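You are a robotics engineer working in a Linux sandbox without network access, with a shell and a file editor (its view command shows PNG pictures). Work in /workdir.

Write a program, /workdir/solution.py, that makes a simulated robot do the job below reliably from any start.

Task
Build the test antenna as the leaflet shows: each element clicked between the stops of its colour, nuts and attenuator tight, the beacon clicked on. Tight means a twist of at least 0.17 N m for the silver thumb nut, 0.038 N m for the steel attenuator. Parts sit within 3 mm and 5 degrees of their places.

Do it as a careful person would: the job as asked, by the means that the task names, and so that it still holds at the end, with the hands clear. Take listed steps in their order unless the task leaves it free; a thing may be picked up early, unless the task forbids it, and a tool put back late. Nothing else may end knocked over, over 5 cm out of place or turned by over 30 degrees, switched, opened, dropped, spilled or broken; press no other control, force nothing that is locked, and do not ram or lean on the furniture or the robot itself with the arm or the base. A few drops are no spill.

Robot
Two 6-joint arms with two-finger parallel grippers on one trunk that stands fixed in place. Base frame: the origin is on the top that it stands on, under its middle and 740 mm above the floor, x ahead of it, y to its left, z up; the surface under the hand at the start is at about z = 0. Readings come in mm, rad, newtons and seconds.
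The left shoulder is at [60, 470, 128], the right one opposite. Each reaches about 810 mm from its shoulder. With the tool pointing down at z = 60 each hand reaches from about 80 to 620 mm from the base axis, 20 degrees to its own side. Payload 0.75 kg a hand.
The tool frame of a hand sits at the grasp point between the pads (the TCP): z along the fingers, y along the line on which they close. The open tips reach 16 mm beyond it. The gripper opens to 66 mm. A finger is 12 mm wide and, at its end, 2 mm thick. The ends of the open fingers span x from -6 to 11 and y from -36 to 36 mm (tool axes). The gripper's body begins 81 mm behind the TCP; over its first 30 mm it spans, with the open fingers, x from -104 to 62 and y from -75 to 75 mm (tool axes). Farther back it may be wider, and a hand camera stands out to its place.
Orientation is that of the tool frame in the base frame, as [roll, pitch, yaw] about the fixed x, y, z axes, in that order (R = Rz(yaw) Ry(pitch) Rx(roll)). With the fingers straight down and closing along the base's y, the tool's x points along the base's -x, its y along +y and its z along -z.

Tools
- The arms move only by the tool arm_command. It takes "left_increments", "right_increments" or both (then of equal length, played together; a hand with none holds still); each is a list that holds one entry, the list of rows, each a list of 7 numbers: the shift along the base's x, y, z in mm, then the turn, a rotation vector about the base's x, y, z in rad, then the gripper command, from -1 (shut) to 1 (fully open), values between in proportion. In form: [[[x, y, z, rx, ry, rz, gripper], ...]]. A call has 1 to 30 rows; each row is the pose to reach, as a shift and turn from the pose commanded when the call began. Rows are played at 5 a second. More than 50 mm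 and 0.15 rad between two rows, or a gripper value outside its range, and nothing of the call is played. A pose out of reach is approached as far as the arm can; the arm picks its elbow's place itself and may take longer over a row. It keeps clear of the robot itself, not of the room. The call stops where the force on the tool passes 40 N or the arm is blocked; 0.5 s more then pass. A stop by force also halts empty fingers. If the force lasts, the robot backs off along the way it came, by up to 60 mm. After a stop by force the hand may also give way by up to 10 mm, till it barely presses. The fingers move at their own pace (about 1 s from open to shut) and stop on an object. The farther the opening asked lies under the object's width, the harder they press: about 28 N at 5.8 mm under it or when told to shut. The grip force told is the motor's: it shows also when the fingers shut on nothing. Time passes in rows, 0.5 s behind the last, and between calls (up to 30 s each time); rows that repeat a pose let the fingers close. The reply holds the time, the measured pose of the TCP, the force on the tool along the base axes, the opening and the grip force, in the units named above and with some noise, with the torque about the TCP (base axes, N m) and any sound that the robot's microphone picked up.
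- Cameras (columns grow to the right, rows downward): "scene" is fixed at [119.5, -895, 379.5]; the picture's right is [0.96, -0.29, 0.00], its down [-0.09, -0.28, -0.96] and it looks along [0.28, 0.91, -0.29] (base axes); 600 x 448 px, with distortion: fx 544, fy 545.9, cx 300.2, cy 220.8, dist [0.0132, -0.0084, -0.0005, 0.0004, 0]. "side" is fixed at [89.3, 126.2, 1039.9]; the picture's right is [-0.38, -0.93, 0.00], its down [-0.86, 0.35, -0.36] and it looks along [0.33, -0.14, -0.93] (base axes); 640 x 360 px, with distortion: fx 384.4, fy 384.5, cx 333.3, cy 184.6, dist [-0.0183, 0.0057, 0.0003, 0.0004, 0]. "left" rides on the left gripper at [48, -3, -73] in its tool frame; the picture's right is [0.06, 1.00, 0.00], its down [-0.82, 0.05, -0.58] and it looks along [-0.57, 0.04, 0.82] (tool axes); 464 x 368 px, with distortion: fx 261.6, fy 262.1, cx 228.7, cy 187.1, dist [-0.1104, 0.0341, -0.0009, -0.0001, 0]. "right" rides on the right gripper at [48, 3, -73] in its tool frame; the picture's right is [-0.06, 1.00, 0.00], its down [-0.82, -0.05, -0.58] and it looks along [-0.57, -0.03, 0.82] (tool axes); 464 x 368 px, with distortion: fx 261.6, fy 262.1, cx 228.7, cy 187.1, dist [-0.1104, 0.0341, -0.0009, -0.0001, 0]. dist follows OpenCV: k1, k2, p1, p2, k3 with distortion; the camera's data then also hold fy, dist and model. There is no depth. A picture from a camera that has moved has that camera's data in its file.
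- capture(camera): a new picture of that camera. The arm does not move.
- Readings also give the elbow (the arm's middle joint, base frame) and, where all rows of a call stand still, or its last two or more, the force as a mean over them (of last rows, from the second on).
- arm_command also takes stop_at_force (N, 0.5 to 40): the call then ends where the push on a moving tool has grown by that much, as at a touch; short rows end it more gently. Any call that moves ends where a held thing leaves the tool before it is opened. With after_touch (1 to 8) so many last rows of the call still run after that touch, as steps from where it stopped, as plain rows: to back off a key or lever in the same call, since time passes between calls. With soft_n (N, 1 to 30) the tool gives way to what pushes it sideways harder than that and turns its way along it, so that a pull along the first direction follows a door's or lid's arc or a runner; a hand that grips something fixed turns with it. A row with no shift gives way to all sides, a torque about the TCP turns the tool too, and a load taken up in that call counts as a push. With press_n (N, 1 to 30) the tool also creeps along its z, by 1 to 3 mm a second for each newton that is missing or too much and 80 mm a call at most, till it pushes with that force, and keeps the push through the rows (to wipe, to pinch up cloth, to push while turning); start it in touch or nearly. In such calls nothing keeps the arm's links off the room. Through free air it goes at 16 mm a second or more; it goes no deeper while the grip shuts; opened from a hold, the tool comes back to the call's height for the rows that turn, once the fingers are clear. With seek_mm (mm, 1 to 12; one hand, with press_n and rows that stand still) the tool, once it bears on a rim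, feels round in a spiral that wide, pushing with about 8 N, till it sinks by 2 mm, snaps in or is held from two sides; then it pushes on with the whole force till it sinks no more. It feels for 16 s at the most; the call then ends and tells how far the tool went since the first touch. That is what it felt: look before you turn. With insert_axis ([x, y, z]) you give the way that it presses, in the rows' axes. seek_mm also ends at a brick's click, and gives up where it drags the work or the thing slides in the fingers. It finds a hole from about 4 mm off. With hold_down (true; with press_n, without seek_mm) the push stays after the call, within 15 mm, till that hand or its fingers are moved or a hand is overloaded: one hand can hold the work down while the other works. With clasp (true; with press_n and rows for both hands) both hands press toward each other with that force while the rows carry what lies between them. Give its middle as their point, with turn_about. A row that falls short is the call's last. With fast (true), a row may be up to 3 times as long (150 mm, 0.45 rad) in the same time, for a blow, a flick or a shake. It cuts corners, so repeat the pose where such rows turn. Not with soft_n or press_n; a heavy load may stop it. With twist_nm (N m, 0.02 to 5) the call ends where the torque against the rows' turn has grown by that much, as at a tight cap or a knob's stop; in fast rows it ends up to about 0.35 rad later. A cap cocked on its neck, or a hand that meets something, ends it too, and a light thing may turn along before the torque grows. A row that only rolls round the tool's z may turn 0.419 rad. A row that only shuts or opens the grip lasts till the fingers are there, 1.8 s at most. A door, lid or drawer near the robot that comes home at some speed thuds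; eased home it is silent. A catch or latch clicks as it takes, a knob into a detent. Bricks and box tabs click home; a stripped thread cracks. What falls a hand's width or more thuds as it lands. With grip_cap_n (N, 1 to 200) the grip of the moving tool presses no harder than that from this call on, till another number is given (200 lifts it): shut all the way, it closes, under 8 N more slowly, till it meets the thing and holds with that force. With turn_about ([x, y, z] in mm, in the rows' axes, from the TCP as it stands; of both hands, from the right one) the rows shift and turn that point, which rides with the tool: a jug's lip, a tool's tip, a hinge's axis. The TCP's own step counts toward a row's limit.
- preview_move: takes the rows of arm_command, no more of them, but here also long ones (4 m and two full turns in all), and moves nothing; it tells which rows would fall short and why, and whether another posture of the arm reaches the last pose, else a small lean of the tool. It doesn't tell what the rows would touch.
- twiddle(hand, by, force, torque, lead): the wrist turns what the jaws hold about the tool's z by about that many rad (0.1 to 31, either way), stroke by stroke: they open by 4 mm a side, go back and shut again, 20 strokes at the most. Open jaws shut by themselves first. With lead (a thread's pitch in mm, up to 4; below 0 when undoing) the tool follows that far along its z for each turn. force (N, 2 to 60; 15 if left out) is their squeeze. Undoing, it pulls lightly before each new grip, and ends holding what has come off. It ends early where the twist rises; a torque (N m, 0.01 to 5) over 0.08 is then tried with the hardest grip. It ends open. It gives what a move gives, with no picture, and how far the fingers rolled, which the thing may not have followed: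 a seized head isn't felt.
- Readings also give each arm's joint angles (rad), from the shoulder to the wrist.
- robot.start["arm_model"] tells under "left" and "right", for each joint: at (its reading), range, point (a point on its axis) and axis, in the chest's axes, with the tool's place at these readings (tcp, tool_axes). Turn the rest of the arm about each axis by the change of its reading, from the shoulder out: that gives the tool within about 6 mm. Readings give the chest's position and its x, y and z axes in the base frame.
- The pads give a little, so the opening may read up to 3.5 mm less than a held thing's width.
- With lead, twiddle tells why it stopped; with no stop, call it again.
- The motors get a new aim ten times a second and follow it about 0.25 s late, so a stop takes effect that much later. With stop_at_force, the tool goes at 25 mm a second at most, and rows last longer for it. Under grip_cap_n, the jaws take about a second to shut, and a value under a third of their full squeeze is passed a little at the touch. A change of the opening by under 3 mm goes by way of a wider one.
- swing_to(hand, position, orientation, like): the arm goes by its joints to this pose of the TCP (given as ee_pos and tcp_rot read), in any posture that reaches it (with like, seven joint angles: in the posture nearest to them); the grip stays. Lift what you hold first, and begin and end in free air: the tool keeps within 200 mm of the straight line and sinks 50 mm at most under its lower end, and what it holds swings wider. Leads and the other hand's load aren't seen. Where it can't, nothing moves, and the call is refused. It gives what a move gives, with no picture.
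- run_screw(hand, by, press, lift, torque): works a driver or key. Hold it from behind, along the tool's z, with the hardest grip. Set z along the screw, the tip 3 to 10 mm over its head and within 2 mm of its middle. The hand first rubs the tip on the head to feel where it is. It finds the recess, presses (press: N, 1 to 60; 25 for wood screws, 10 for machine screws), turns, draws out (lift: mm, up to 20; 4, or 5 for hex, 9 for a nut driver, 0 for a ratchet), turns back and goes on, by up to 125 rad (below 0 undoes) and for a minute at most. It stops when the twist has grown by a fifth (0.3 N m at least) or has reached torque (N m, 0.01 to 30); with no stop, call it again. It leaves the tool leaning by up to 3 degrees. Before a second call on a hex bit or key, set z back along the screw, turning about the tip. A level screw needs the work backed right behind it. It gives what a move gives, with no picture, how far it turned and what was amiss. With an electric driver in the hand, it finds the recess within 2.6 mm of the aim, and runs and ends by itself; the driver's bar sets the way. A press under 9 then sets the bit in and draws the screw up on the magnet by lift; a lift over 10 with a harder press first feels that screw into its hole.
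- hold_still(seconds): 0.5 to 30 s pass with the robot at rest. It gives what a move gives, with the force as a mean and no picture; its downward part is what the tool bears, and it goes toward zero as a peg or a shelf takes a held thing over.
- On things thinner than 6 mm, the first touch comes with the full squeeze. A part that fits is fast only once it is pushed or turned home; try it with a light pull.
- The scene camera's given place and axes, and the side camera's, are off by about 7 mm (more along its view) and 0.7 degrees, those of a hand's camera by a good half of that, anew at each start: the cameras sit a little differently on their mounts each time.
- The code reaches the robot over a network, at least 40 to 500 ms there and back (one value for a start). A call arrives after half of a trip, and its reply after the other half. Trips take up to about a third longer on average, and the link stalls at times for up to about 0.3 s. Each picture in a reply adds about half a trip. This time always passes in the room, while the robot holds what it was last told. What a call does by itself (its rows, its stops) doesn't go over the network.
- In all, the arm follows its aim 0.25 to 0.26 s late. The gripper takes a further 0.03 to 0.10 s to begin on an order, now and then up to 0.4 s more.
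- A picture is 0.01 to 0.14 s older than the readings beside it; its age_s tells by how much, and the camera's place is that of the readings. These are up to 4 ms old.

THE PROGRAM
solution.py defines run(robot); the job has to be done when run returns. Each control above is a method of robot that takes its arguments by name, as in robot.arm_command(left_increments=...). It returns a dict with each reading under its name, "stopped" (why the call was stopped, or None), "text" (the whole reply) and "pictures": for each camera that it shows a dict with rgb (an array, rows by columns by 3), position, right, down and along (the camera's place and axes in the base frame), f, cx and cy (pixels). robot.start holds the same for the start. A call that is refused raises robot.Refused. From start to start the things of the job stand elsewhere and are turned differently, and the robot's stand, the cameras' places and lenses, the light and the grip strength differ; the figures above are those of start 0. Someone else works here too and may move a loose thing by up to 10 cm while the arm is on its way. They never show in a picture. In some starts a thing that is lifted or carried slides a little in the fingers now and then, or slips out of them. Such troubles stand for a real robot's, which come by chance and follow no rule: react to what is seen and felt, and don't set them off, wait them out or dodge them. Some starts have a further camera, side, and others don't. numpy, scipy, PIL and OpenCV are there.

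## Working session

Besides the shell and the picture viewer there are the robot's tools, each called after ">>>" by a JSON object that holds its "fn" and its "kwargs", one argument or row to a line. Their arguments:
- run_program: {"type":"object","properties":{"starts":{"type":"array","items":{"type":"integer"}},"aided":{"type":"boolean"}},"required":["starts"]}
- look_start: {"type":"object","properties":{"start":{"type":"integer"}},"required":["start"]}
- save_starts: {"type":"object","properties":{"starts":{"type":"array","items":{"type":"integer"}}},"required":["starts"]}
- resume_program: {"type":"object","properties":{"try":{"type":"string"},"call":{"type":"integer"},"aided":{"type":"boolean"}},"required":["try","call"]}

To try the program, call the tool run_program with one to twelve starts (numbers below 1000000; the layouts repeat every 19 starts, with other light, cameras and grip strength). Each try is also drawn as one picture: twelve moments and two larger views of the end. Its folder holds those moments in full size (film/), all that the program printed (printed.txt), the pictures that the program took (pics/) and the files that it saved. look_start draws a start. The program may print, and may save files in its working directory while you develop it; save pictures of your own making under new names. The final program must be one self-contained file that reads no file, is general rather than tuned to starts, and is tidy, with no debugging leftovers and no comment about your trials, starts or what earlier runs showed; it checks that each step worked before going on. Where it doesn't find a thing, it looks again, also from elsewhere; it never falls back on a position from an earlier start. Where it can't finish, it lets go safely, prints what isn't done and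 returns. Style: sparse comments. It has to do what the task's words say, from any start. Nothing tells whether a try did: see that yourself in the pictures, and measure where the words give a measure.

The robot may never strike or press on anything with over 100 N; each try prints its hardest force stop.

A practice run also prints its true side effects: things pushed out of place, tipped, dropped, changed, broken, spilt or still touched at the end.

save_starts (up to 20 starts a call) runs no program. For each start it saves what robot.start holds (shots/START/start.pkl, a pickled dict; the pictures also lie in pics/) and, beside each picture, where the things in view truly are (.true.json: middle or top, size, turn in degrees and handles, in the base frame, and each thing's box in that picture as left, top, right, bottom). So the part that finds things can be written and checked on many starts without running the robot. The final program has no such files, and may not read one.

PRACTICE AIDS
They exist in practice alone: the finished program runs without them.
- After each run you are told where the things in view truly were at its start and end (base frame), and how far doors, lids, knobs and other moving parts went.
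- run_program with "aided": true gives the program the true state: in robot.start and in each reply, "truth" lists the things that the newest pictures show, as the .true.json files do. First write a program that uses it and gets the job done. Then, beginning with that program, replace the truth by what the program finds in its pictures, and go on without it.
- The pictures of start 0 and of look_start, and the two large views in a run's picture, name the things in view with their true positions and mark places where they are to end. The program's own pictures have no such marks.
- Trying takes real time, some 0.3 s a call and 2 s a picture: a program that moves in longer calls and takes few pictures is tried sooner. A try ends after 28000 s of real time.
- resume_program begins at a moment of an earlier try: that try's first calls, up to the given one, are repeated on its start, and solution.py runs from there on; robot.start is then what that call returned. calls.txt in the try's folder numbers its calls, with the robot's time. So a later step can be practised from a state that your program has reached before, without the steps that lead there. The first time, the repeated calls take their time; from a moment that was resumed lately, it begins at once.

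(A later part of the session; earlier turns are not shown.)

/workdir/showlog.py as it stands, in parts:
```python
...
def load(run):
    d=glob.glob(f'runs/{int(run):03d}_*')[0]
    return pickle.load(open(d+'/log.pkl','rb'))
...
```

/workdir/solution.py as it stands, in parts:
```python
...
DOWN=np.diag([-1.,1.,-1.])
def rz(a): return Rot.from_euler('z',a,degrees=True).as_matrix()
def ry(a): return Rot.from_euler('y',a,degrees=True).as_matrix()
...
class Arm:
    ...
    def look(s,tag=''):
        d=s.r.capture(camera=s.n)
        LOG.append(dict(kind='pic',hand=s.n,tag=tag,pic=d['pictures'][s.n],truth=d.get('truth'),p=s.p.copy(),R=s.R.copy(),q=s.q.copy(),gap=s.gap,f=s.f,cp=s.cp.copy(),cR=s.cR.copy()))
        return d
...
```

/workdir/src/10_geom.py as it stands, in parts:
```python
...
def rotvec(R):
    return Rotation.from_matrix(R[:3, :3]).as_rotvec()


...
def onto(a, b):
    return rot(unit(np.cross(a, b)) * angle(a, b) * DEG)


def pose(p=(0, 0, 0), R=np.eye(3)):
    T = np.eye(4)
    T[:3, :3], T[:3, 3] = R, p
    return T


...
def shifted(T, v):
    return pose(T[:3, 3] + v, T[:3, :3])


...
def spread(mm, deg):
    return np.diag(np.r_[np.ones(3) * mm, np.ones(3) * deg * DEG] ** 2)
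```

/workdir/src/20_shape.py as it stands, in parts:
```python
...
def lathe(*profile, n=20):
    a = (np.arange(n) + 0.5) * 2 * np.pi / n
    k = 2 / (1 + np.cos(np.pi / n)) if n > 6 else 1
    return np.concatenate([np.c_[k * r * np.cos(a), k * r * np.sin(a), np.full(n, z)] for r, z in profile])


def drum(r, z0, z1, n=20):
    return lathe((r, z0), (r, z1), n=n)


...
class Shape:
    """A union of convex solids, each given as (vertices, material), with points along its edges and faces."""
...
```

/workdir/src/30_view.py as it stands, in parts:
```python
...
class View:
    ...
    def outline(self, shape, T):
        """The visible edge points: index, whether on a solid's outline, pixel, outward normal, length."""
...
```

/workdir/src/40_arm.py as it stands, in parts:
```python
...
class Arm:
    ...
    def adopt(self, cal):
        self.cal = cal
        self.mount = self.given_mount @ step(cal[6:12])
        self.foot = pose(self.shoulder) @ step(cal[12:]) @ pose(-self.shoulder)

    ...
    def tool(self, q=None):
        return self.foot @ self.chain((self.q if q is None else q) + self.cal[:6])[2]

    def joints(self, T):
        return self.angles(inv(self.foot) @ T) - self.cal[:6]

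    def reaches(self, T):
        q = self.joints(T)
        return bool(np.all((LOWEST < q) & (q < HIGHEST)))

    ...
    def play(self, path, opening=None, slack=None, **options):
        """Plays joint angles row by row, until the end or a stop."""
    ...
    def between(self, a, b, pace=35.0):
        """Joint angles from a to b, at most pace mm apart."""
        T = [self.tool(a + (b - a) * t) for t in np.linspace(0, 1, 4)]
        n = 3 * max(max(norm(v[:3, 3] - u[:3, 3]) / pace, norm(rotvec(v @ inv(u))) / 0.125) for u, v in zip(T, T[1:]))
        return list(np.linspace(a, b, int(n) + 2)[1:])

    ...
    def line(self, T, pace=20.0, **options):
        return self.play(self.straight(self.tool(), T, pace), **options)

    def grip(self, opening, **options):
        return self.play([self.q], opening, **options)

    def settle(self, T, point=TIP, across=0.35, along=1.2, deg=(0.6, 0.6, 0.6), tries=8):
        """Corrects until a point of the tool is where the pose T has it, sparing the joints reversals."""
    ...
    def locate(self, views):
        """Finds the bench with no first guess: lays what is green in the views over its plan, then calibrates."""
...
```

```bash
cd /workdir; cat dev.py mont.py exbase.py showlog.py t1.py; cat solution.py | head -80
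```

```text
import os; os.environ['OMP_NUM_THREADS']=os.environ['OPENBLAS_NUM_THREADS']='1'
import pickle,sys,time,json,glob
for f in sorted(glob.glob('/workdir/src/[1-8]*.py')): exec(compile(open(f).read(),f,'exec'))
from mont import mont
np.set_printoptions(precision=2, suppress=True, linewidth=200)
Y0=[-60,40,-110,-60,-60,-10,-60,-60,40,40,-60,-60,-10,40,40,-60,-110,-110,-110]
U=np.array([1,1,1,DEG,DEG,DEG])
def pics(r): return [dict(l,key=(r,i),y0=Y0[int(r.split('start')[1])%19]) for i,l in enumerate([l for l in pickle.load(open(f'runs/{r}/log.pkl','rb')) if l['kind']=='pic'])]
def draw(v,items,sc=2,mask=False):
    im=v.raw[...,::-1].copy()
    if mask: im[v.free==0]=im[v.free==0]//2+np.array([90,0,0],'u1')
    im=cv2.resize(im,None,fx=sc,fy=sc,interpolation=cv2.INTER_CUBIC)
    for sh,T in items:
        i,rim,uv,n,ln=v.outline(sh,T)
        for u,r in zip(uv,rim): cv2.circle(im,tuple((((u+.5)*sc-.5)*8).round().astype(int)),6,(255,0,255) if r else (255,255,0),-1,cv2.LINE_AA,3)
    return im
class Fake:
    def __init__(s,start): s.start=start
    def capture(s,camera): return {'pictures':{camera:s.pic}}
import sys,cv2,numpy as np
def mont(ims,out,cols=2,scale=1.0,labels=None):
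    ims=[cv2.imread(i) if isinstance(i,str) else i for i in ims]
    ims=[cv2.resize(i,None,fx=scale,fy=scale,interpolation=cv2.INTER_CUBIC if scale>1 else cv2.INTER_AREA) for i in ims]
    h=max(i.shape[0] for i in ims); w=max(i.shape[1] for i in ims)
    rows=(len(ims)+cols-1)//cols
    M=np.zeros((rows*h,cols*w,3),np.uint8)
    for k,i in enumerate(ims):
        r,c=divmod(k,cols); M[r*h:r*h+i.shape[0],c*w:c*w+i.shape[1]]=i
        if labels: cv2.putText(M,str(labels[k]),(c*w+3,r*h+14),0,0.45,(0,255,255),1,cv2.LINE_AA)
    cv2.imwrite(out,M)
if __name__=='__main__':
    out,cols,scale=sys.argv[1],int(sys.argv[2]),float(sys.argv[3])
    fs=sys.argv[4:]
    mont(fs,out,cols,scale,[f.split('/')[-1][:-4] for f in fs])
import numpy as np, cv2, pickle, os, time
from scipy.spatial.transform import Rotation as Rot
np.set_printoptions(precision=2, suppress=True, linewidth=200)
DOWN=np.diag([-1.,1.,-1.])
def rz(a): return Rot.from_euler('z',a,degrees=True).as_matrix()
def ry(a): return Rot.from_euler('y',a,degrees=True).as_matrix()
def rx(a): return Rot.from_euler('x',a,degrees=True).as_matrix()
D=np.degrees
def fk(n,q):
    s=-1 if n=='left' else 1
    R=rz(D(s*q[0]))@ry(D(q[1])); p=np.array([60,-470*s,128.])+R@[59.5,0,300]
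    R=R@ry(D(q[2])); p=p+R@[0,0,300]
    R=R@rz(D(s*q[3]))@ry(D(q[4]))@rz(D(s*q[5]))
    return p+R@[0,0,199.9],R
def ik(n,p,R):
    s=-1 if n=='left' else 1
    w=np.array(p)-R[:,2]*199.9-[60,-470*s,128.]
    a=np.arctan2(w[1],w[0]); r=np.hypot(w[0],w[1]); d=np.linalg.norm(w); L=np.hypot(59.5,300); o=np.arctan2(59.5,300)
    c=(d*d-L*L-300**2)/(2*L*300)
    if abs(c)>1: return None
    e=np.arccos(c); q1=np.arctan2(r,w[2])-np.arctan2(300*np.sin(e),L+300*np.cos(e))-o; q2=e+o
    M=(rz(D(a))@ry(D(q1+q2))).T@R
    return np.array([s*a,q1,q2,s*np.arctan2(M[1,2],M[0,2]),np.arccos(M[2,2]),s*np.arctan2(M[2,1],-M[2,0])])
LOG=[]
class Arm:
    def __init__(s,robot,name):
        s.r=robot; s.n=name; s.read(robot.start); s.cp=s.p.copy(); s.cR=s.R.copy(); s.g=1.0
    def read(s,d):
        s.d=d; n=s.n
        s.p=np.array(d[n+'_ee_pos']); s.R=Rot.from_euler('xyz',d[n+'_tcp_rot']).as_matrix()
        s.f=np.array(d[n+'_contact_force']); s.gap=d[n+'_finger_gap']; s.q=np.array(d[n+'_joint angles'])[[0,1,3,4,5,6]]
    def go(s,p=None,R=None,g=None,step=35,hold=0,**kw):
        p=s.cp if p is None else np.array(p,float); R=s.cR if R is None else R
        q=ik(s.n,p,R)
        if q is None or q[1]>1.2 or q[4]>2.18 or abs(q[5])>3.03: print('unreachable',p,q); return None
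        if g is not None: s.g=g
        rv=Rot.from_matrix(R@s.cR.T).as_rotvec(); dp=p-s.cp
        n=max(1,int(np.ceil(max(np.linalg.norm(dp)/step,np.linalg.norm(rv)/0.14))))
        while n>0:
            k=min(n,30-hold); 
            rv=Rot.from_matrix(R@s.cR.T).as_rotvec(); dp=p-s.cp
            rows=[[*(dp*i/n),*(rv*i/n),s.g] for i in list(range(1,k+1))+[k]*hold]
            d=s.r.arm_command(**{s.n+'_increments':[np.array(rows).tolist()]},**kw)
            s.cp=s.cp+dp*k/n; s.cR=Rot.from_rotvec(rv*k/n).as_matrix()@s.cR
            s.read(d); n-=k
            LOG.append(dict(kind='move',hand=s.n,cp=s.cp.copy(),cR=s.cR.copy(),d=d))
            if d['stopped']:
                print('STOP',d['stopped']); s.cp=s.p.copy(); s.cR=s.R.copy(); break
        return d
    def look(s,tag=''):
        d=s.r.capture(camera=s.n)
        LOG.append(dict(kind='pic',hand=s.n,tag=tag,pic=d['pictures'][s.n],truth=d.get('truth'),p=s.p.copy(),R=s.R.copy(),q=s.q.copy(),gap=s.gap,f=s.f,cp=s.cp.copy(),cR=s.cR.copy()))
        return d
def dump(): pickle.dump(LOG,open('log.pkl','wb'))
import sys,pickle,cv2,glob
from mont import mont
def load(run):
    d=glob.glob(f'runs/{int(run):03d}_*')[0]
    return pickle.load(open(d+'/log.pkl','rb'))
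if __name__=='__main__':
    L=[l for l in load(sys.argv[1]) if l['kind']=='pic']
    sel=eval(sys.argv[2]); cols=int(sys.argv[3]); sc=float(sys.argv[4]); crop=eval(sys.argv[5]) if len(sys.argv)>5 else (0,0,464,368)
    sel=[i for i in sel if i<len(L)]
    mont([L[i]['pic']['rgb'][crop[1]:crop[3],crop[0]:crop[2],::-1][::-1,::-1].copy() for i in sel],'v/a.png',cols,sc,[f"{i} {L[i]['tag']}" for i in sel])
from dev import *
cams=pickle.load(open('cams1.pkl','rb')); ims=[]
for s in (1,18,23,101):
    LL=pics(f'006_start{s}'); R=Fake(pickle.load(open(f'shots/{s if s!=23 else 4}/start.pkl','rb')))
    for h in ('left','right'):
        A=Arm(R,h); L=[l for l in LL if l['hand']==h]; t=time.time()
        def lk(l): R.pic=l['pic']; A.q=A.angles(pose(l['p'],l['R'])); A.gap=l['gap']; return A.look()
        V=[lk(L[i]) for i in (0,2,3,6,10)]; A.locate(V); t=time.time()-t
        E=np.array([(cams[l['key']]['T']@inv(A.mount)-lk(l).tool)[:3,3] for l in L[6:]]); print(s,h,'%.1fs'%t,A.cal[:6]/DEG,A.cal[12:]/U,np.median(abs(E),0),abs(E).max(0))
        if s in(1,101) and h=='left': ims+=[draw(lk(L[i]),[(BENCH,np.eye(4))],1,True) for i in (6,7,9)]
mont(ims,'v/a.png',3)
import numpy as np, cv2, pickle, os, time
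from scipy.spatial.transform import Rotation as Rot
np.set_printoptions(precision=2, suppress=True, linewidth=200)
DOWN=np.diag([-1.,1.,-1.])
def rz(a): return Rot.from_euler('z',a,degrees=True).as_matrix()
def ry(a): return Rot.from_euler('y',a,degrees=True).as_matrix()
def rx(a): return Rot.from_euler('x',a,degrees=True).as_matrix()
D=np.degrees
def fk(n,q):
    s=-1 if n=='left' else 1
    R=rz(D(s*q[0]))@ry(D(q[1])); p=np.array([60,-470*s,128.])+R@[59.5,0,300]
    R=R@ry(D(q[2])); p=p+R@[0,0,300]
    R=R@rz(D(s*q[3]))@ry(D(q[4]))@rz(D(s*q[5]))
    return p+R@[0,0,199.9],R
def ik(n,p,R):
    s=-1 if n=='left' else 1
    w=np.array(p)-R[:,2]*199.9-[60,-470*s,128.]
    a=np.arctan2(w[1],w[0]); r=np.hypot(w[0],w[1]); d=np.linalg.norm(w); L=np.hypot(59.5,300); o=np.arctan2(59.5,300)
    c=(d*d-L*L-300**2)/(2*L*300)
    if abs(c)>1: return None
    e=np.arccos(c); q1=np.arctan2(r,w[2])-np.arctan2(300*np.sin(e),L+300*np.cos(e))-o; q2=e+o
    M=(rz(D(a))@ry(D(q1+q2))).T@R
    return np.array([s*a,q1,q2,s*np.arctan2(M[1,2],M[0,2]),np.arccos(M[2,2]),s*np.arctan2(M[2,1],-M[2,0])])
LOG=[]
class Arm:
    def __init__(s,robot,name):
        s.r=robot; s.n=name; s.read(robot.start); s.cp=s.p.copy(); s.cR=s.R.copy(); s.g=1.0
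    def read(s,d):
        s.d=d; n=s.n
        s.p=np.array(d[n+'_ee_pos']); s.R=Rot.from_euler('xyz',d[n+'_tcp_rot']).as_matrix()
        s.f=np.array(d[n+'_contact_force']); s.gap=d[n+'_finger_gap']; s.q=np.array(d[n+'_joint angles'])[[0,1,3,4,5,6]]
    def go(s,p=None,R=None,g=None,step=35,hold=0,**kw):
        p=s.cp if p is None else np.array(p,float); R=s.cR if R is None else R
        q=ik(s.n,p,R)
        if q is None or q[1]>1.2 or q[4]>2.18 or abs(q[5])>3.03: print('unreachable',p,q); return None
        if g is not None: s.g=g
        rv=Rot.from_matrix(R@s.cR.T).as_rotvec(); dp=p-s.cp
        n=max(1,int(np.ceil(max(np.linalg.norm(dp)/step,np.linalg.norm(rv)/0.14))))
        while n>0:
            k=min(n,30-hold); 
            rv=Rot.from_matrix(R@s.cR.T).as_rotvec(); dp=p-s.cp
            rows=[[*(dp*i/n),*(rv*i/n),s.g] for i in list(range(1,k+1))+[k]*hold]
            d=s.r.arm_command(**{s.n+'_increments':[np.array(rows).tolist()]},**kw)
            s.cp=s.cp+dp*k/n; s.cR=Rot.from_rotvec(rv*k/n).as_matrix()@s.cR
            s.read(d); n-=k
            LOG.append(dict(kind='move',hand=s.n,cp=s.cp.copy(),cR=s.cR.copy(),d=d))
            if d['stopped']:
                print('STOP',d['stopped']); s.cp=s.p.copy(); s.cR=s.R.copy(); break
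        return d
    def look(s,tag=''):
        d=s.r.capture(camera=s.n)
        LOG.append(dict(kind='pic',hand=s.n,tag=tag,pic=d['pictures'][s.n],truth=d.get('truth'),p=s.p.copy(),R=s.R.copy(),q=s.q.copy(),gap=s.gap,f=s.f,cp=s.cp.copy(),cR=s.cR.copy()))
        return d
def dump(): pickle.dump(LOG,open('log.pkl','wb'))
def run(robot):
    L=Arm(robot,'left')
    p0=np.array([350,150,330.])
    for tag,dz,rows,n,kw in (('.02',.02,1,16,{}),('.2',.2,1,16,{}),('1',1,1,16,{}),('4',4,1,16,{}),('4/8',4,8,16,{}),('4/25',4,25,8,{}),('4 saf',4,1,16,dict(stop_at_force=25)),('4 fast',4,1,16,dict(fast=True)),('press',0,1,10,dict(press_n=10)),('12',12,1,12,{})):
        L.go(p0+[0,0,30],DOWN); L.go(p0); P=[L.p]; Q=[L.q]; t=L.d['time_s']
        for i in range(n):
            L.go(L.cp-[0,0,dz],step=dz/rows*1.001+1e-6,**kw); P.append(L.p); Q.append(Rot.from_matrix(L.R@DOWN).as_rotvec()*57.3)
        d=np.diff(P,axis=0); print(tag,'mean',d.mean(0),'sd step',d.std(0),'sd',np.std(P,0)[:2],'rot',np.diff(Q[1:],axis=0).std(0),'t %.1f'%((L.d['time_s']-t)/n))
    dump()
```

View /workdir/start0/pics/000_scene.png

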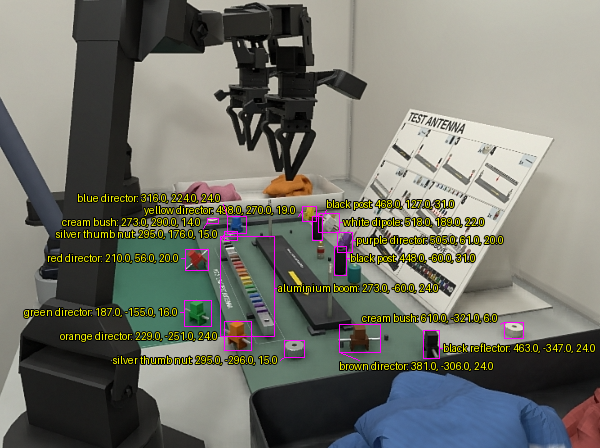

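View /workdir/start0/pics/000_side.png

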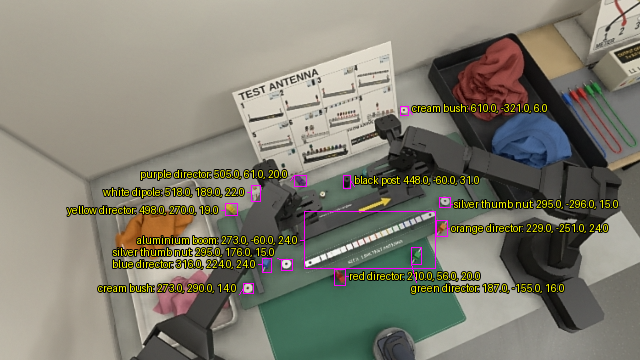

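```bash
cd /workdir; cat tab.py; ls shots/0 shots/0/pics; python3 -c "
import json
d=json.load(open('shots/0/pics/000_side.true.json'))
print(type(d), (d.keys() if isinstance(d,dict) else len(d)))
for t in (d if isinstance(d,list) else d.get('things')): print({k:v for k,v in t.items() if k!='box'})
" | cut -c1-260
```

```text
import json,glob,pickle,sys
for s in range(19):
    T={}
    for f in glob.glob(f'shots/{s}/pics/*.true.json'):
        j=json.load(open(f))
        for t in j['things']:
            T[(t['name'],tuple(t['centre']))]=t
    d=pickle.load(open(f'shots/{s}/start.pkl','rb'))
    print('==',s,len(T),d['left_ee_pos'],d['right_ee_pos'],[ (c,p['position'].tolist(),p['rgb'].shape[:2]) for c,p in d['pictures'].items() if c in('scene','side')], d['pictures']['left']['f'],d['pictures']['left']['rgb'].shape, d['arm_model']['left']['point'][1], d['chest position'])
    print('  ','; '.join(f"{k[0].split()[0][:3]}{k[0].split()[-1][:3]} {int(k[1][0])},{int(k[1][1])},{int(k[1][2])}"+(f" y{int(t['yaw'])}" if 'oom' in k[0] else '')+(f" T{t['tilt']}" if t['tilt'] else '') for k,t in sorted(T.items())))
shots/0:
pics
start.pkl

shots/0/pics:
000_left.json
000_left.png
000_left.true.json
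000_right.json
000_right.png
000_right.true.json
000_scene.json
000_scene.png
000_scene.true.json
000_side.json
000_side.png
000_side.true.json
<class 'dict'> dict_keys(['time_s', 'things'])
{'name': 'aluminium boom', 'centre': [273.0, -60.0, 24.0], 'size': [380.0, 15.0, 19.0], 'yaw': -90.0, 'tilt': 0, 'foot_top_z': [15.0, 34.0]}
{'name': 'black post', 'centre': [468.0, 127.0, 31.0], 'size': [20.0, 20.0, 46.0], 'yaw': 162.0, 'tilt': 0, 'foot_top_z': [8.0, 54.0]}
{'name': 'cream bush', 'centre': [273.0, 290.0, 14.0], 'size': [24.0, 24.0, 12.0], 'yaw': 176.0, 'tilt': 0, 'foot_top_z': [8.0, 20.0]}
{'name': 'black post', 'centre': [448.0, -60.0, 31.0], 'size': [20.0, 20.0, 46.0], 'yaw': -137.0, 'tilt': 0, 'foot_top_z': [8.0, 54.0]}
{'name': 'cream bush', 'centre': [610.0, -321.0, 6.0], 'size': [24.0, 24.0, 12.0], 'yaw': 44.0, 'tilt': 0, 'foot_top_z': [0.0, 12.0]}
{'name': 'silver thumb nut', 'centre': [295.0, 176.0, 15.0], 'size': [25.0, 25.0, 14.0], 'yaw': -90.0, 'tilt': 0, 'foot_top_z': [8.0, 22.0]}
{'name': 'silver thumb nut', 'centre': [295.0, -296.0, 15.0], 'size': [25.0, 25.0, 14.0], 'yaw': -90.0, 'tilt': 0, 'foot_top_z': [8.0, 22.0]}
{'name': 'black reflector', 'centre': [463.0, -347.0, 24.0], 'size': [14.0, 68.0, 32.0], 'yaw': -14.0, 'tilt': 0, 'foot_top_z': [8.0, 40.0]}
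{'name': 'white dipole', 'centre': [518.0, 189.0, 22.0], 'size': [22.0, 62.0, 39.0], 'yaw': 84.0, 'tilt': 38, 'foot_top_z': [-12.0, 57.0]}
{'name': 'brown director', 'centre': [381.0, -306.0, 24.0], 'size': [14.0, 55.0, 32.0], 'yaw': -103.0, 'tilt': 0, 'foot_top_z': [8.0, 40.0]}
{'name': 'red director', 'centre': [210.0, 56.0, 20.0], 'size': [14.0, 54.0, 32.0], 'yaw': -79.0, 'tilt': 35, 'foot_top_z': [-9.0, 48.0]}
{'name': 'orange director', 'centre': [229.0, -251.0, 24.0], 'size': [14.0, 53.0, 32.0], 'yaw': -150.0, 'tilt': 0, 'foot_top_z': [8.0, 40.0]}
{'name': 'yellow director', 'centre': [498.0, 270.0, 19.0], 'size': [14.0, 52.0, 32.0], 'yaw': -57.0, 'tilt': 22, 'foot_top_z': [-5.0, 44.0]}
{'name': 'green director', 'centre': [187.0, -155.0, 16.0], 'size': [14.0, 51.0, 32.0], 'yaw': -145.0, 'tilt': 0, 'foot_top_z': [0.0, 32.0]}
{'name': 'blue director', 'centre': [316.0, 224.0, 24.0], 'size': [14.0, 50.0, 32.0], 'yaw': -134.0, 'tilt': 0, 'foot_top_z': [8.0, 40.0]}
{'name': 'purple director', 'centre': [505.0, 61.0, 20.0], 'size': [14.0, 49.0, 32.0], 'yaw': -57.0, 'tilt': 40, 'foot_top_z': [-8.0, 48.0]}
```

```bash
cd /workdir; python3 - <<'E'
import json,glob,pickle
Y0=[-60,40,-110,-60,-60,-10,-60,-60,40,40,-60,-60,-10,40,40,-60,-110,-110,-110]
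for s in range(19):
    T={}
    for f in glob.glob(f'shots/{s}/pics/*.true.json'):
        for t in json.load(open(f))['things']: T[(t['name'],tuple(t['centre']))]=t
    print(s,'; '.join(f"{k[0].split()[0][:3]}{'' if 'director' in k[0] else k[0].split()[-1][:3]} {int(k[1][0])},{int(k[1][1])-Y0[s]}"+(f" y{int(t['yaw'])}" if 'oom' in k[0] else '')+(f" T{t['tilt']}" if t['tilt'] else '') for k,t in sorted(T.items())))
d=pickle.load(open('shots/0/start.pkl','rb')); print(d.keys()); print(d['arm_model']['left'])
E
ls runs/005_start1 runs/005_start1/pics | head -50
```

```text
0 aluboo 273,0 y-90; blapos 448,0; blapos 468,187; blaref 463,-287; blu 316,284; bro 381,-246; crebus 273,350; crebus 610,-261; gre 187,-95; ora 229,-191; pur 505,121 T40; red 210,116 T35; silnut 295,-236; silnut 295,236; whidip 518,249 T38; yel 498,330 T22
1 aluboo 273,0 y-90; blapos 154,219; blapos 502,67; blaref 206,-253; blu 500,315; bro 516,-303; crebus 237,215; crebus 323,-343; gre 502,-64; ora 473,-299; pur 365,353; red 205,25; silnut 295,-236; silnut 295,236; whidip 192,272; yel 363,242
2 aluboo 273,0 y-90; blapos 168,113; blapos 382,-242; blaref 434,-350; blu 359,363; bro 499,-168 T34; crebus 113,66; crebus 131,-44; gre 236,-314; ora 500,-287; pur 240,236; red 529,264; silnut 295,-236; silnut 306,224; whidip 196,344; yel 194,253
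3 aluboo 273,0 y-90; blapos 127,-160; blapos 191,153; blaref 514,-348; blu 186,239; bro 261,-286; crebus 237,-92; crebus 678,261; gre 187,-300; ora 452,-148; pur 406,342; red 482,67; silnut 295,236; silnut 309,-221; whidip 503,270; yel 247,251
4 aluboo 273,0 y-90; blapos 161,19; blapos 470,130; blaref 503,-284; blu 530,248; bro 339,-300; crebus 238,-73; crebus 425,236; gre 203,-258; ora 508,-355; pur 212,45 T40; red 194,213 T90; silnut 295,-236; silnut 312,233; whidip 508,327 T38; yel 194,295
5 aluboo 273,0 y-90; blapos 466,-290; blapos 626,298; blaref 177,-277; blu 240,303; bro 389,-341; crebus 150,-203; crebus 472,178; gre 166,-144; ora 496,-114; pur 182,136; red 190,348; silnut 305,-246 T3; silnut 312,154; whidip 499,270; yel 185,218
6 aluboo 273,0 y-90; blapos 159,-11; blapos 383,248; blaref 207,-209; blu 200,142; bro 375,-273; crebus 139,34; crebus 490,132 T35; gre 507,-5 T90; ora 184,-260; pur 466,254; red 258,291; silnut 295,-236; silnut 295,236; whidip 199,300; yel 501,335
7 aluboo 273,0 y-90; blapos 191,-266; blapos 478,95; blaref 529,-271; blu 349,281; bro 185,-337; crebus 165,201; crebus 462,-125; gre 421,-257; ora 175,-192; pur 207,349; red 182,243 T90; silnut 280,-222; silnut 299,218; whidip 418,344; yel 508,266
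8 aluboo 273,0 y-90; blapos 235,-278; blapos 306,58; blaref 404,-258; blu 510,152 T90; bro 530,-326; crebus 163,-331; crebus 369,360; gre 177,-188; ora 433,-118; pur 413,290; red 209,101; silnut 279,-220; silnut 293,252; whidip 521,284; yel 198,151
9 aluboo 273,0 y-90; blapos 65,226; blapos 142,-165; blaref 484,-295; blu 176,218; bro 211,-111 T34; crebus 179,32; crebus 416,-365; gre 445,-179; ora 477,13; pur 240,180; red 491,190 T35; silnut 295,-236; silnut 306,82; whidip 440,290; yel 518,302
10 aluboo 215,46 y104 T2; blapos 385,-227; blapos 441,126; blaref 305,-364; blu 169,296; bro 337,-275; crebus 441,14; crebus 476,-217; gre 192,-297; ora 234,-319; pur 513,266; red 346,259; silnut 277,-219; silnut 295,236; whidip 352,346; yel 407,320
11 aluboo 225,8 y113 T3; blapos 348,-300; blapos 507,30 T76; blaref 431,-141; blu 423,114; bro 531,-349; crebus 360,236; crebus 567,-277; gre 186,-299; ora 509,-201 T90; pur 238,239; red 407,285; silnut 295,236; silnut 315,-189; whidip 523,275; yel 461,354
12 aluboo 273,0 y-90; blapos 187,203 T90; blapos 440,-297; blaref 507,-324; blu 411,258; bro 213,-242 T34; crebus 125,-19; crebus 151,39; gre 209,-175; ora 496,-191 T22; pur 212,314; red 395,362; silnut 297,247 T6; silnut 316,-249; whidip 479,187; yel 528,282
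13 aluboo 273,0 y-90; blapos 172,-304; blapos 572,255; blaref 410,-295; blu 306,284; bro 328,-276; crebus 145,-353; crebus 547,326; gre 438,-153; ora 549,-251; pur 170,111; red 226,255; silnut 295,-236; silnut 311,226; whidip 436,161; yel 289,360
14 aluboo 273,0 y-90; blapos 86,112; blapos 234,-131; blaref 450,-166; blu 389,247; bro 193,16; crebus 183,193; crebus 185,-313; gre 348,-282; ora 401,-267; pur 447,136; red 188,103; silnut 283,222; silnut 295,-236; whidip 553,270; yel 470,228
15 aluboo 197,-65 y80 T7; blapos 291,-99; blapos 556,275; blaref 529,-343; blu 213,233 T22; bro 254,-302; crebus 163,219; crebus 493,71 T27; gre 335,-320; ora 466,-177; pur 173,310; red 505,338; silnut 295,-236; silnut 295,236; whidip 455,320; yel 468,142
16 aluboo 273,0 y-90; blapos 145,187; blapos 306,-149; blaref 493,-209 T22; blu 218,144 T22; bro 438,-286; crebus 466,285; crebus 498,-118; gre 219,-307 T22; ora 235,-158; pur 167,2; red 527,344; silnut 295,236; silnut 304,-217; whidip 500,227 T38; yel 490,143 T22
17 aluboo 273,0 y-90; blapos 116,107; blapos 463,-120; blaref 463,-287; blu 343,289; bro 436,-178; crebus 231,238; crebus 394,-240; gre 526,-339; ora 219,-309 T22; pur 192,48; red 473,74; silnut 295,236; silnut 305,-230 T6; whidip 549,321; yel 457,150
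18 aluboo 188,47 y100 T6; blapos 262,-73; blapos 456,95; blaref 182,-220; blu 293,29; bro 368,-286; crebus 281,-145; crebus 293,174; ora 239,-224; pur 304,285; red 534,252; silnut 295,-236; silnut 295,236; steatt 450,60; whidip 438,248; yel 176,326
dict_keys(['stopped', 'text', 'time_s', 'left_ee_pos', 'left_tcp_rot', 'left_contact_force', 'left_moment', 'left_finger_gap', 'left_grasp_force', 'left_joint angles', 'left_elbow', 'right_ee_pos', 'right_tcp_rot', 'right_contact_force', 'right_moment', 'right_finger_gap', 'right_grasp_force', 'right_joint angles', 'right_elbow', 'chest position', 'chest axes', 'pictures', 'arm_model'])
{'at': [0.89972, 0.26162, 0.0, 1.24617, 0.0, 1.64585, 0.89937], 'range': [[-3.05433, 3.05433], [-1.81514, 1.22173], [0.0, 0.0], [0.03491, 3.10669], [-3.05433, 3.05433], [-1.8326, 2.19911], [-3.05433, 3.05433]], 'point': [[60.0, 470.0, -48.0], [60.0, 470.0, 0.0], [60.0, 470.0, 0.0], [144.0, 364.2, 274.4], [268.1, 207.9, 287.0], [330.2, 129.7, 293.4], [329.4, 130.7, 188.6]], 'axis': [[0.0, 0.0, -1.0], [0.7832, 0.6218, 0.0], [0.0, 0.0, 0.0], [0.7832, 0.6218, 0.0], [-0.6206, 0.7816, -0.0631], [0.7832, 0.6218, 0.0], [0.0074, -0.0094, 0.9999]], 'slides': [False, False, False, False, False, False, False], 'tcp': [328.8, 131.6, 93.6], 'tool_axes': [[-1.0, -0.0004, 0.0066], [-0.0003, 1.0, 0.0094], [-0.0066, 0.0094, -0.9999]]}
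runs/005_start1:
calls.txt
film
film.png
log.pkl
pics
printed.txt
solution.py

runs/005_start1/pics:
000_left.json
000_left.png
000_right.json
000_right.png
000_scene.json
000_scene.png
000_side.json
000_side.png
006_left.json
006_left.png
011_left.json
011_left.png
016_left.json
016_left.png
021_left.json
021_left.png
026_left.json
026_left.png
031_left.json
031_left.png
036_left.json
036_left.png
041_left.json
041_left.png
046_left.json
046_left.png
051_left.json
051_left.png
055_left.json
055_left.png
060_left.json
060_left.png
065_left.json
065_left.png
070_left.json
070_left.png
075_left.json
075_left.png
080_left.json
080_left.png
```

```bash
cd /workdir; python3 showlog.py 5 "range(0,24,2)" 4 0.9
```

```text
(no output)
```

View /workdir/v/a.png

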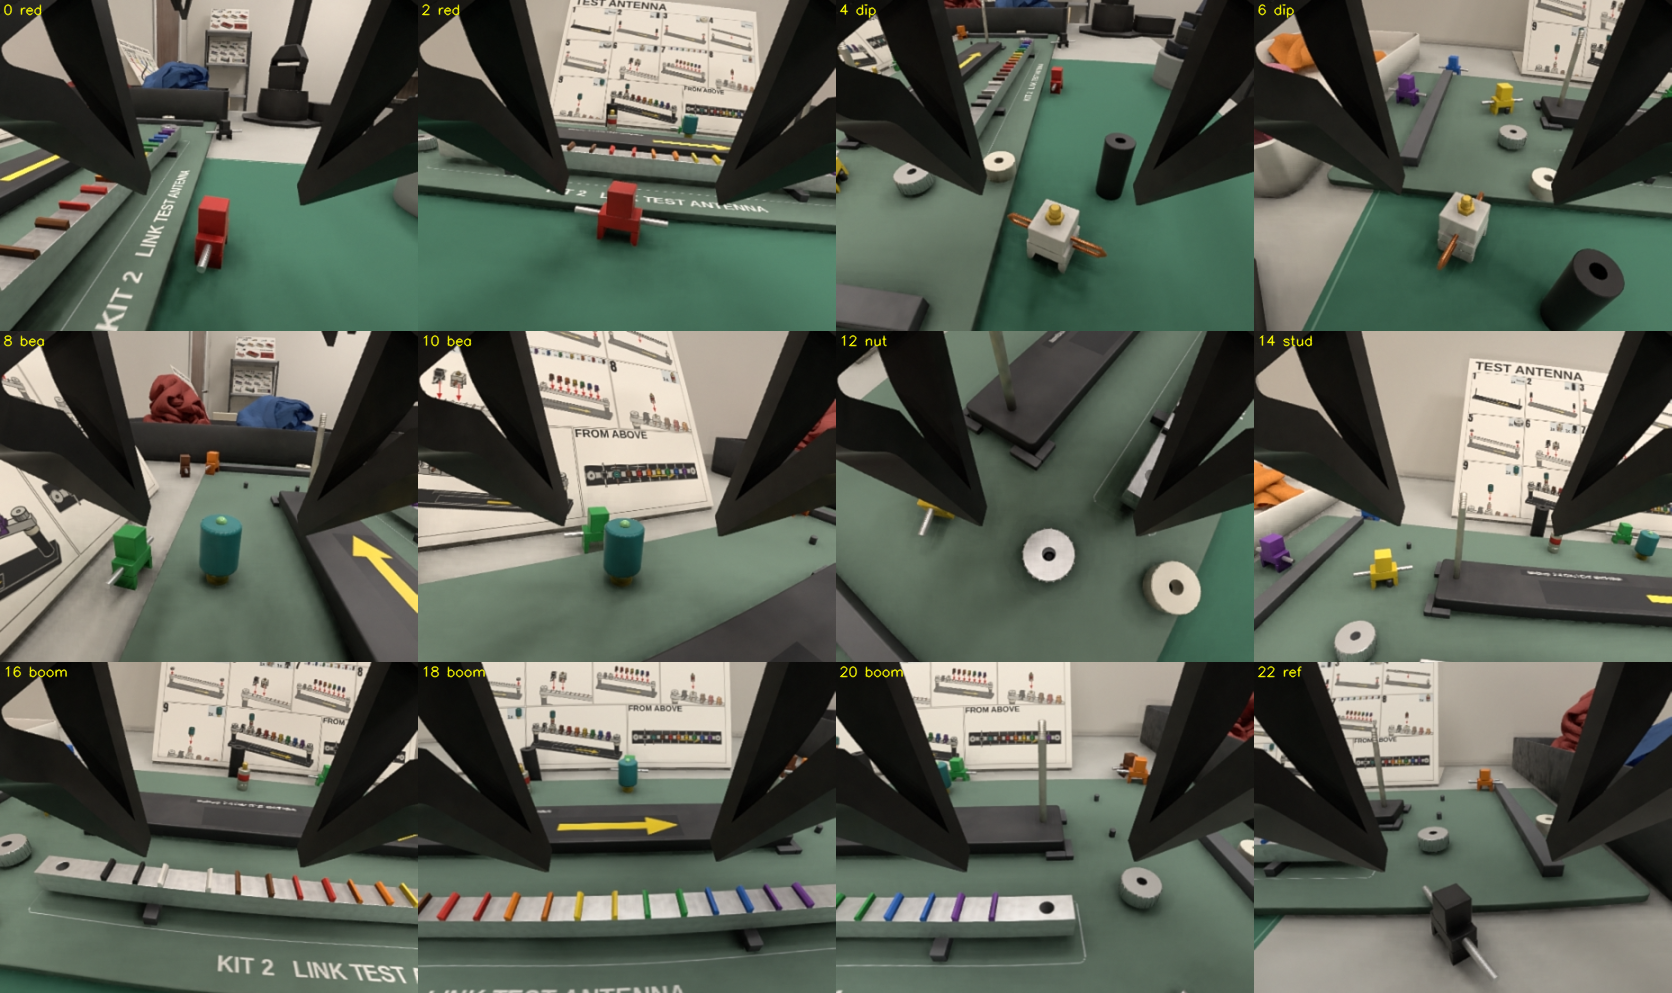

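```bash
cd /workdir; df -h . | tail -1; mkdir -p ex; cat > ex/common.py <<'E'
# ---- development harness
import pickle, time, traceback, os
np.set_printoptions(precision=2, suppress=True, linewidth=200)
U=np.array([1,1,1,DEG,DEG,DEG])
class Rec:
    def __init__(s, robot, n0=0):
        s.robot=robot; s.start=robot.start; s.Refused=robot.Refused; s.log=[('start',{},s.thin(robot.start))]; s.n=n0; s.truth=robot.start.get('truth')
    def thin(s,r):
        r=dict(r); r['pictures']={k:{a:b for a,b in p.items() if a!='rgb'} for k,p in (r.get('pictures') or {}).items()}; return r
    def __getstate__(s): return {}
    def __setstate__(s,d): pass
    def __getattr__(s,name):
        if name.startswith('__') or name=='robot': raise AttributeError(name)
        def call(**kw):
            r=getattr(s.robot,name)(**kw); s.log.append((name,kw,s.thin(r))); s.n+=1
            if r.get('truth'): s.truth=r['truth']
            return r
        return call
    def dump(s): pickle.dump(s.log,open('log.pkl','wb'))
def draw(v,items,sc=2,mask=False):
    im=v.raw[...,::-1].copy()
    if mask: im[v.free==0]=im[v.free==0]//2+np.array([90,0,0],'u1')
    im=cv2.resize(im,None,fx=sc,fy=sc,interpolation=cv2.INTER_CUBIC)
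    for sh,T in items:
        i,rim,uv,n,ln=v.outline(sh,T)
        for u,r in zip(uv,rim): cv2.circle(im,tuple((((u+.5)*sc-.5)*8).round().astype(int)),6,(255,0,255) if r else (255,255,0),-1,cv2.LINE_AA,3)
    return im
def extra(r):
    return {k:v for k,v in r.items() if k not in('text','pictures','truth','time_s','chest position','chest axes') and not k.startswith(('left_','right_')) and v}
E
cat > ex/prim.py <<'E'
def up(A,z=170):
    T=A.tool()
    if T[2,3]<z-5: A.line(shifted(T,[0,0,z-T[2,3]]))
def fly(A,T,**kw):
    assert A.reaches(T),(A.name,T[:3,3],A.joints(T))
    return A.play(A.between(A.q,A.joints(T)),**kw)
def TP(x,y,z,yaw=0,pitch=0): return pose((x,y,z),rz(yaw)@ry(-pitch)@DOWN)
def park(A): up(A); fly(A,TP(250,A.side*380,230,-A.side*20))
def setup(R):
    arms=[Arm(R,'left'),Arm(R,'right')]
    park(arms[1])
    for A in arms:
        V=[]
        for x,y,z,yaw,pitch in ((310,110,230,0,-10),(330,60,170,60,0),(380,130,170,-60,10),(170,90,230,0,-20),(330,300,230,0,-20)):
            T=TP(x,A.side*y,z,A.side*yaw,pitch); fly(A,T); V.append(A.look()); print('  arrive',(A.tool()-T)[:3,3],(A.q-A.joints(T))/DEG,A.slack)
        A.locate(V); print(A.name,A.cal[:6]/DEG,A.cal[12:]/U); park(A)
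    return arms
def truth(R,name,near,y0):
    c=[t for t in R.truth if name in t['name']]
    if not c: return None
    t=min(c,key=lambda t:norm(np.array(t['centre'][:2])-[0,y0]-near[:2])); return np.array(t['centre'])-[0,y0,0],t['yaw'],t['tilt']
def snap(R,tag,v,items): cv2.imwrite(f'd{R.n:04d}_{tag}.jpg',draw(v,items))
def pick(A,kind,T,ztip,yaw,width,pitch=0):
    R=A.robot; sh=SHAPES[kind]; rnd=kind not in ELEMENTS and kind!='boom'
    def G(T):
        Rg=(np.eye(3) if rnd else T[:3,:3])@rz(yaw)@ry(-pitch)@DOWN
        return pose(at(T,[0,0,ztip])-Rg@TIP,Rg)
    up(A); g=G(T); fly(A,shifted(g,[0,0,170-g[2,3]]),opening=OPEN)
    A.line(shifted(g,[0,0,40])); v=A.look()
    T,info,sc=fit([v],sh,T,spread(np.array([3,3,.5]),np.array([.5,.5,.01 if rnd else 5])),(10,5,3)); snap(R,kind+'_pre',v,[(sh,T)])
    print(kind,'seen',T[:3,3],rotvec(T)/DEG,'score %.2f'%sc)
    g=G(T); A.line(shifted(g,[0,0,14]),opening=width+20); print('  over',(A.tool()-g)[:3,3]); A.line(shifted(g,[0,0,2]),pace=6); print('  near',(A.tool()-g)[:3,3]); n=R.n
    m=A.settle(g,across=.6,deg=(1,1,1)); print('  settled',R.n-n,'%.2f'%m,(A.tool()-g)[:3,3])
    before=A.tool(); r=A.grip(0); print('  gap',A.gap,r[A.name+'_grasp_force'],extra(r),(A.tool()-before)[:3,3])
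    H=inv(A.tool())@T; A.held=(kind,H); inhand(A,'shut')
    A.line(shifted(A.tool(),[0,0,25]),pace=8); up(A,190); print('  gap',A.gap)
def inhand(A,tag):
    kind,H=A.held; sh=SHAPES[kind]; v=A.look(); Ad=np.kron(np.eye(2),H[:3,:3].T)
    T,info,sc=fit([v],sh,v.tool@H,Ad@spread(np.array([2,2,.7]),np.array([2,2,.01 if kind not in ELEMENTS and kind!='boom' else 2]))@Ad.T,(6,3,3)); H2=inv(v.tool)@T
    print('  in hand',tag,H2[:3,3],'axis',H2[:2,2]/DEG,'moved',(H2-H)[:3,3],'score %.2f'%sc); A.held=(kind,H2); snap(A.robot,kind+'_'+tag,v,[(sh,T),(BENCH,np.eye(4))]); v.screens=[(sh,T)]; return v
def state(A,tag,goal):
    r=A.reply; P=A.tool()@A.held[1]
    print('  ',A.robot.n,tag,'t%.0f'%r['time_s'],(P-goal)[:3,3],'lean',P[:2,2]/DEG,'F',A.force,'M',r[A.name+'_moment'],'gap',A.gap,extra(r))
STUD=Shape([(drum(2.9,-30,-13.3,12),'steel'),(lathe((2.9,-13.3),(2.9,-2),(1.4,0),n=12),'metal')],1.0)
def upright(A,p,yaw):
    H=A.held[1]; R0=rz(yaw)@DOWN; R0=onto(R0@H[:3,2],EZ)@R0
    return pose(p-R0@H[:3,3],R0)
def thread(A,s,yaw,seat,y0,off=(0,0)):
    R=A.robot; tip=np.array([BASE_X,s*STUD_Y,STUD_TOP]); T=upright(A,tip,yaw)
    fly(A,shifted(T,-20*T[:3,0]+[0,0,40])); A.line(shifted(T,-20*T[:3,0]+[0,0,18])); v=inhand(A,'hover')
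    S,info,sc=fit([v],STUD,pose(tip),spread(np.array([.7,.7,.4]),.01),(5,3)); print('  stud',S[:3,3]-tip,'%.2f'%sc)
    tip=S[:3,3]; T=upright(A,tip+[*off,0],yaw); goal=pose(tip); foot=A.held[1][:3,3]
    A.line(shifted(T,[0,0,5]),pace=6); state(A,'over',goal); n=R.n
    m=A.settle(shifted(T,[0,0,2]),foot); state(A,'settled %d'%(R.n-n),goal)
    return T,goal
def letgo(A,w,dz=30):
    A.grip(w+12); print('   open',A.gap,extra(A.reply)); A.line(shifted(A.tool(),[0,0,dz]),pace=10); print('   ',extra(A.reply)); A.held=None
def save(R,tag,obj): pickle.dump(obj,open(f'state_{tag}.pkl','wb')); print('SAVED',tag,R.n)
def pack(arms): return [dict(cal=A.cal,info=A.info,white=A.white,slack=A.slack,opening=A.opening,held=A.held,given_mount=A.given_mount,shoulder=A.shoulder,name=A.name,side=A.side,q=A.q,gap=A.gap) for A in arms]
def unpack(R,f):
    arms=[]
    for d in pickle.load(open(f,'rb')):
        A=Arm.__new__(Arm); A.__dict__.update(d); A.robot=R; A.adopt(A.cal); arms.append(A)
    return arms
def run(robot):
    R=Rec(robot,globals().get('N0',0))
    try: main(R)
    except Exception: print(traceback.format_exc())
    R.dump()
E
cat > ex/e1.py <<'E'
def main(R):
    y0=-110; arms=L,Rr=setup(R); save(R,'cal',pack(arms))
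    for A,s,kind,p,ztip,w,seat,off in ((L,1,'post',(116,107,0.3),36,20,BASE_TOP,(0,0)),(L,1,'bush',(231,238,8),3,24,67.5,(1,0)),(Rr,-1,'post',(463,-120,8),36,20,BASE_TOP,(0,1.5)),(Rr,-1,'bush',(394,-240,8),3,24,67.5,(0,0))):
        yaw=-A.side*45
        if A is Rr and kind=='post': park(L)
        pick(A,kind,pose(p),ztip,yaw,w); T,goal=thread(A,s,yaw,seat,y0,off)
        for z in ((-3,-8,-20,-40,-60,-80) if kind=='post' else (-3,-8,-20,-34)):
            r=A.line(shifted(T,[-off[0]*(z<-5),-off[1]*(z<-5),z]),pace=3,stop_at_force=15); state(A,z,goal)
            if r['stopped']: break
        letgo(A,w,60); A.look(); print('  truth',truth(R,kind,goal[:3,3],y0))
    park(Rr); save(R,'bush',pack(arms))
E
cat > bx.sh <<'E'
#!/bin/bash
cd /workdir; cat src/[1-4]*.py ex/common.py ex/prim.py ex/$1.py > solution.py; python3 -c "import solution"
E
chmod +x bx.sh; ./bx.sh e1
```

```text
/dev/vda        252G  1.7G   80G   2% /
```

>>> {"fn": "run_program", "kwargs": {
  "starts": [17],
  "aided": true
}}

```text
start 17: the program ran to its end; ended at 186 s after 156 calls; force stops 0; side effects: none; picture: runs/010_start17/film.png
truly, at the start (base frame, mm): aluminium boom middle [273.0, -110.0, 24.0], turned -90.0 degrees; black post middle [116.0, -3.0, 23.0], turned -67.0 degrees; cream bush middle [231.0, 128.0, 14.0], turned 38.0 degrees; black post middle [463.0, -230.0, 31.0], turned -47.0 degrees; cream bush middle [394.0, -350.0, 14.0], turned 0.0 degrees; silver thumb nut middle [295.0, 126.0, 15.0], turned -90.0 degrees; silver thumb nut middle [305.0, -340.0, 16.0], turned 56.0 degrees; black reflector middle [463.0, -397.0, 24.0], turned -171.0 degrees; white dipole middle [549.0, 211.0, 20.0], turned 44.0 degrees; brown director middle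 [436.0, -288.0, 24.0], turned 28.0 degrees; red director middle [473.0, -36.0, 24.0], turned 5.0 degrees; orange director middle [219.0, -419.0, 19.0], turned -107.0 degrees; yellow director middle [457.0, 40.0, 24.0], turned 96.0 degrees; green director middle [526.0, -449.0, 16.0], turned 118.0 degrees; blue director middle [343.0, 179.0, 24.0], turned 95.0 degrees; purple director middle [192.0, -62.0, 16.0], turned 58.0 degrees
truly, at the end (base frame, mm): aluminium boom middle [273.0, -110.0, 24.0], turned -90.0 degrees; black post middle [365.0, 67.0, 45.0], turned -68.0 degrees; cream bush middle [365.0, 67.0, 74.0], turned 36.0 degrees; black post middle [366.0, -286.0, 45.0], turned -47.0 degrees; cream bush middle [366.0, -285.0, 74.0], turned -41.0 degrees; silver thumb nut middle [295.0, 126.0, 15.0], turned -90.0 degrees; silver thumb nut middle [306.0, -340.0, 16.0], turned 56.0 degrees; black reflector middle [463.0, -397.0, 24.0], turned -171.0 degrees; white dipole middle [549.0, 211.0, 20.0], turned 44.0 degrees; brown director middle [436.0, -288.0, 24.0], turned 28.0 degrees; red director middle [473.0, -36.0, 24.0], turned 5.0 degrees; orange director middle [219.0, -419.0, 19.0], turned -107.0 degrees; yellow director middle [457.0, 40.0, 24.0], turned 96.0 degrees; green director middle [526.0, -449.0, 16.0], turned 118.0 degrees; blue director middle [343.0, 179.0, 24.0], turned 95.0 degrees; purple director middle [192.0, -62.0, 16.0], turned 58.0 degrees
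ut the tool's z of": [3.316, -2.793]}
   115 -40 t141 [ -0.03   0.08 -39.95] lean [0.11 0.07] F [0.3 1.3 4.3] M [-0.14, 0.17, 0.02] gap 18.9 {"right joints allow a turn about the tool's z of": [3.316, -2.793]}
   116 -60 t143 [ -0.46   0.31 -60.58] lean [ 0.2  -0.01] F [1.2 1.2 4.1] M [-0.07, 0.18, -0.01] gap 18.9 {"right joints allow a turn about the tool's z of": [3.316, -2.793]}
   117 -80 t145 [ -0.56  -0.11 -80.64] lean [-0.12 -0.28] F [0.6 1.5 3.6] M [-0.01, 0.24, -0.01] gap 18.9 {"right joints allow a turn about the tool's z of": [3.316, -2.793]}
   open 31.7 {"right joints allow a turn about the tool's z of": [3.316, -2.793]}
    {"right joints allow a turn about the tool's z of": [3.316, -2.793]}
  truth (array([ 365., -176.,   45.]), -47.0, 0)
bush seen [ 393.81 -240.36    7.43] [ 0.11 -0.06 -0.  ] score 0.91
  over [-1.09 -1.07 14.44]
  near [-0.    0.74  1.89]
  settled 8 1.02 [ 0.25 -0.44 -0.63]
  gap 22.8 33.1 {"right joints allow a turn about the tool's z of": [3.491, -2.618]} [-0.01  0.11 -0.1 ]
  in hand shut [ 3.26 -0.07 17.79] axis [1.47 0.16] moved [ 0.01 -0.45 -0.44] score 0.94
  gap 22.7
  in hand hover [ 3.48 -0.12 18.02] axis [-0.52 -0.16] moved [ 0.23 -0.05  0.23] score 0.93
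  stud [-0.02  0.14  0.08] 0.79
   142 over t170 [1.73 0.57 7.75] lean [-0.23 -0.18] F [7.8 4.2 1.1] M [-0.13, 0.13, -0.01] gap 22.7 {"right joints allow a turn about the tool's z of": [3.316, -2.793]}
   147 settled 5 t174 [-0.08  0.2   2.16] lean [-0.45 -0.36] F [7.1 3.6 0.9] M [-0.04, 0.21, -0.01] gap 22.7 {"right joints allow a turn about the tool's z of": [3.316, -2.793]}
   148 -3 t176 [-0.11 -0.82 -5.52] lean [0.22 0.24] F [0.  0.2 3.2] M [-0.11, 0.05, 0.06] gap 22.7 {"right joints allow a turn about the tool's z of": [3.316, -2.793]}
   149 -8 t176 [-0.47  0.51 -8.22] lean [0.01 0.2 ] F [1.3 0.6 3.9] M [-0.04, 0.21, -0.01] gap 22.7 {"right joints allow a turn about the tool's z of": [3.316, -2.793]}
   150 -20 t178 [  0.09   0.45 -19.35] lean [-0.03 -0.24] F [1.  0.4 3.3] M [-0.13, 0.13, 0.0] gap 22.7 {"right joints allow a turn about the tool's z of": [3.316, -2.793]}
   151 -34 t179 [  0.17   0.31 -34.27] lean [ 0.15 -0.11] F [0.9 1.7 3.1] M [-0.07, 0.2, 0.0] gap 22.7 {"right joints allow a turn about the tool's z of": [3.316, -2.793]}
   open 35.9 {"right joints allow a turn about the tool's z of": [3.316, -2.793]}
    {"right joints allow a turn about the tool's z of": [3.316, -2.793]}
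  truth (array([ 366., -175.,   74.]), -41.0, 0)
SAVED bush 156
```

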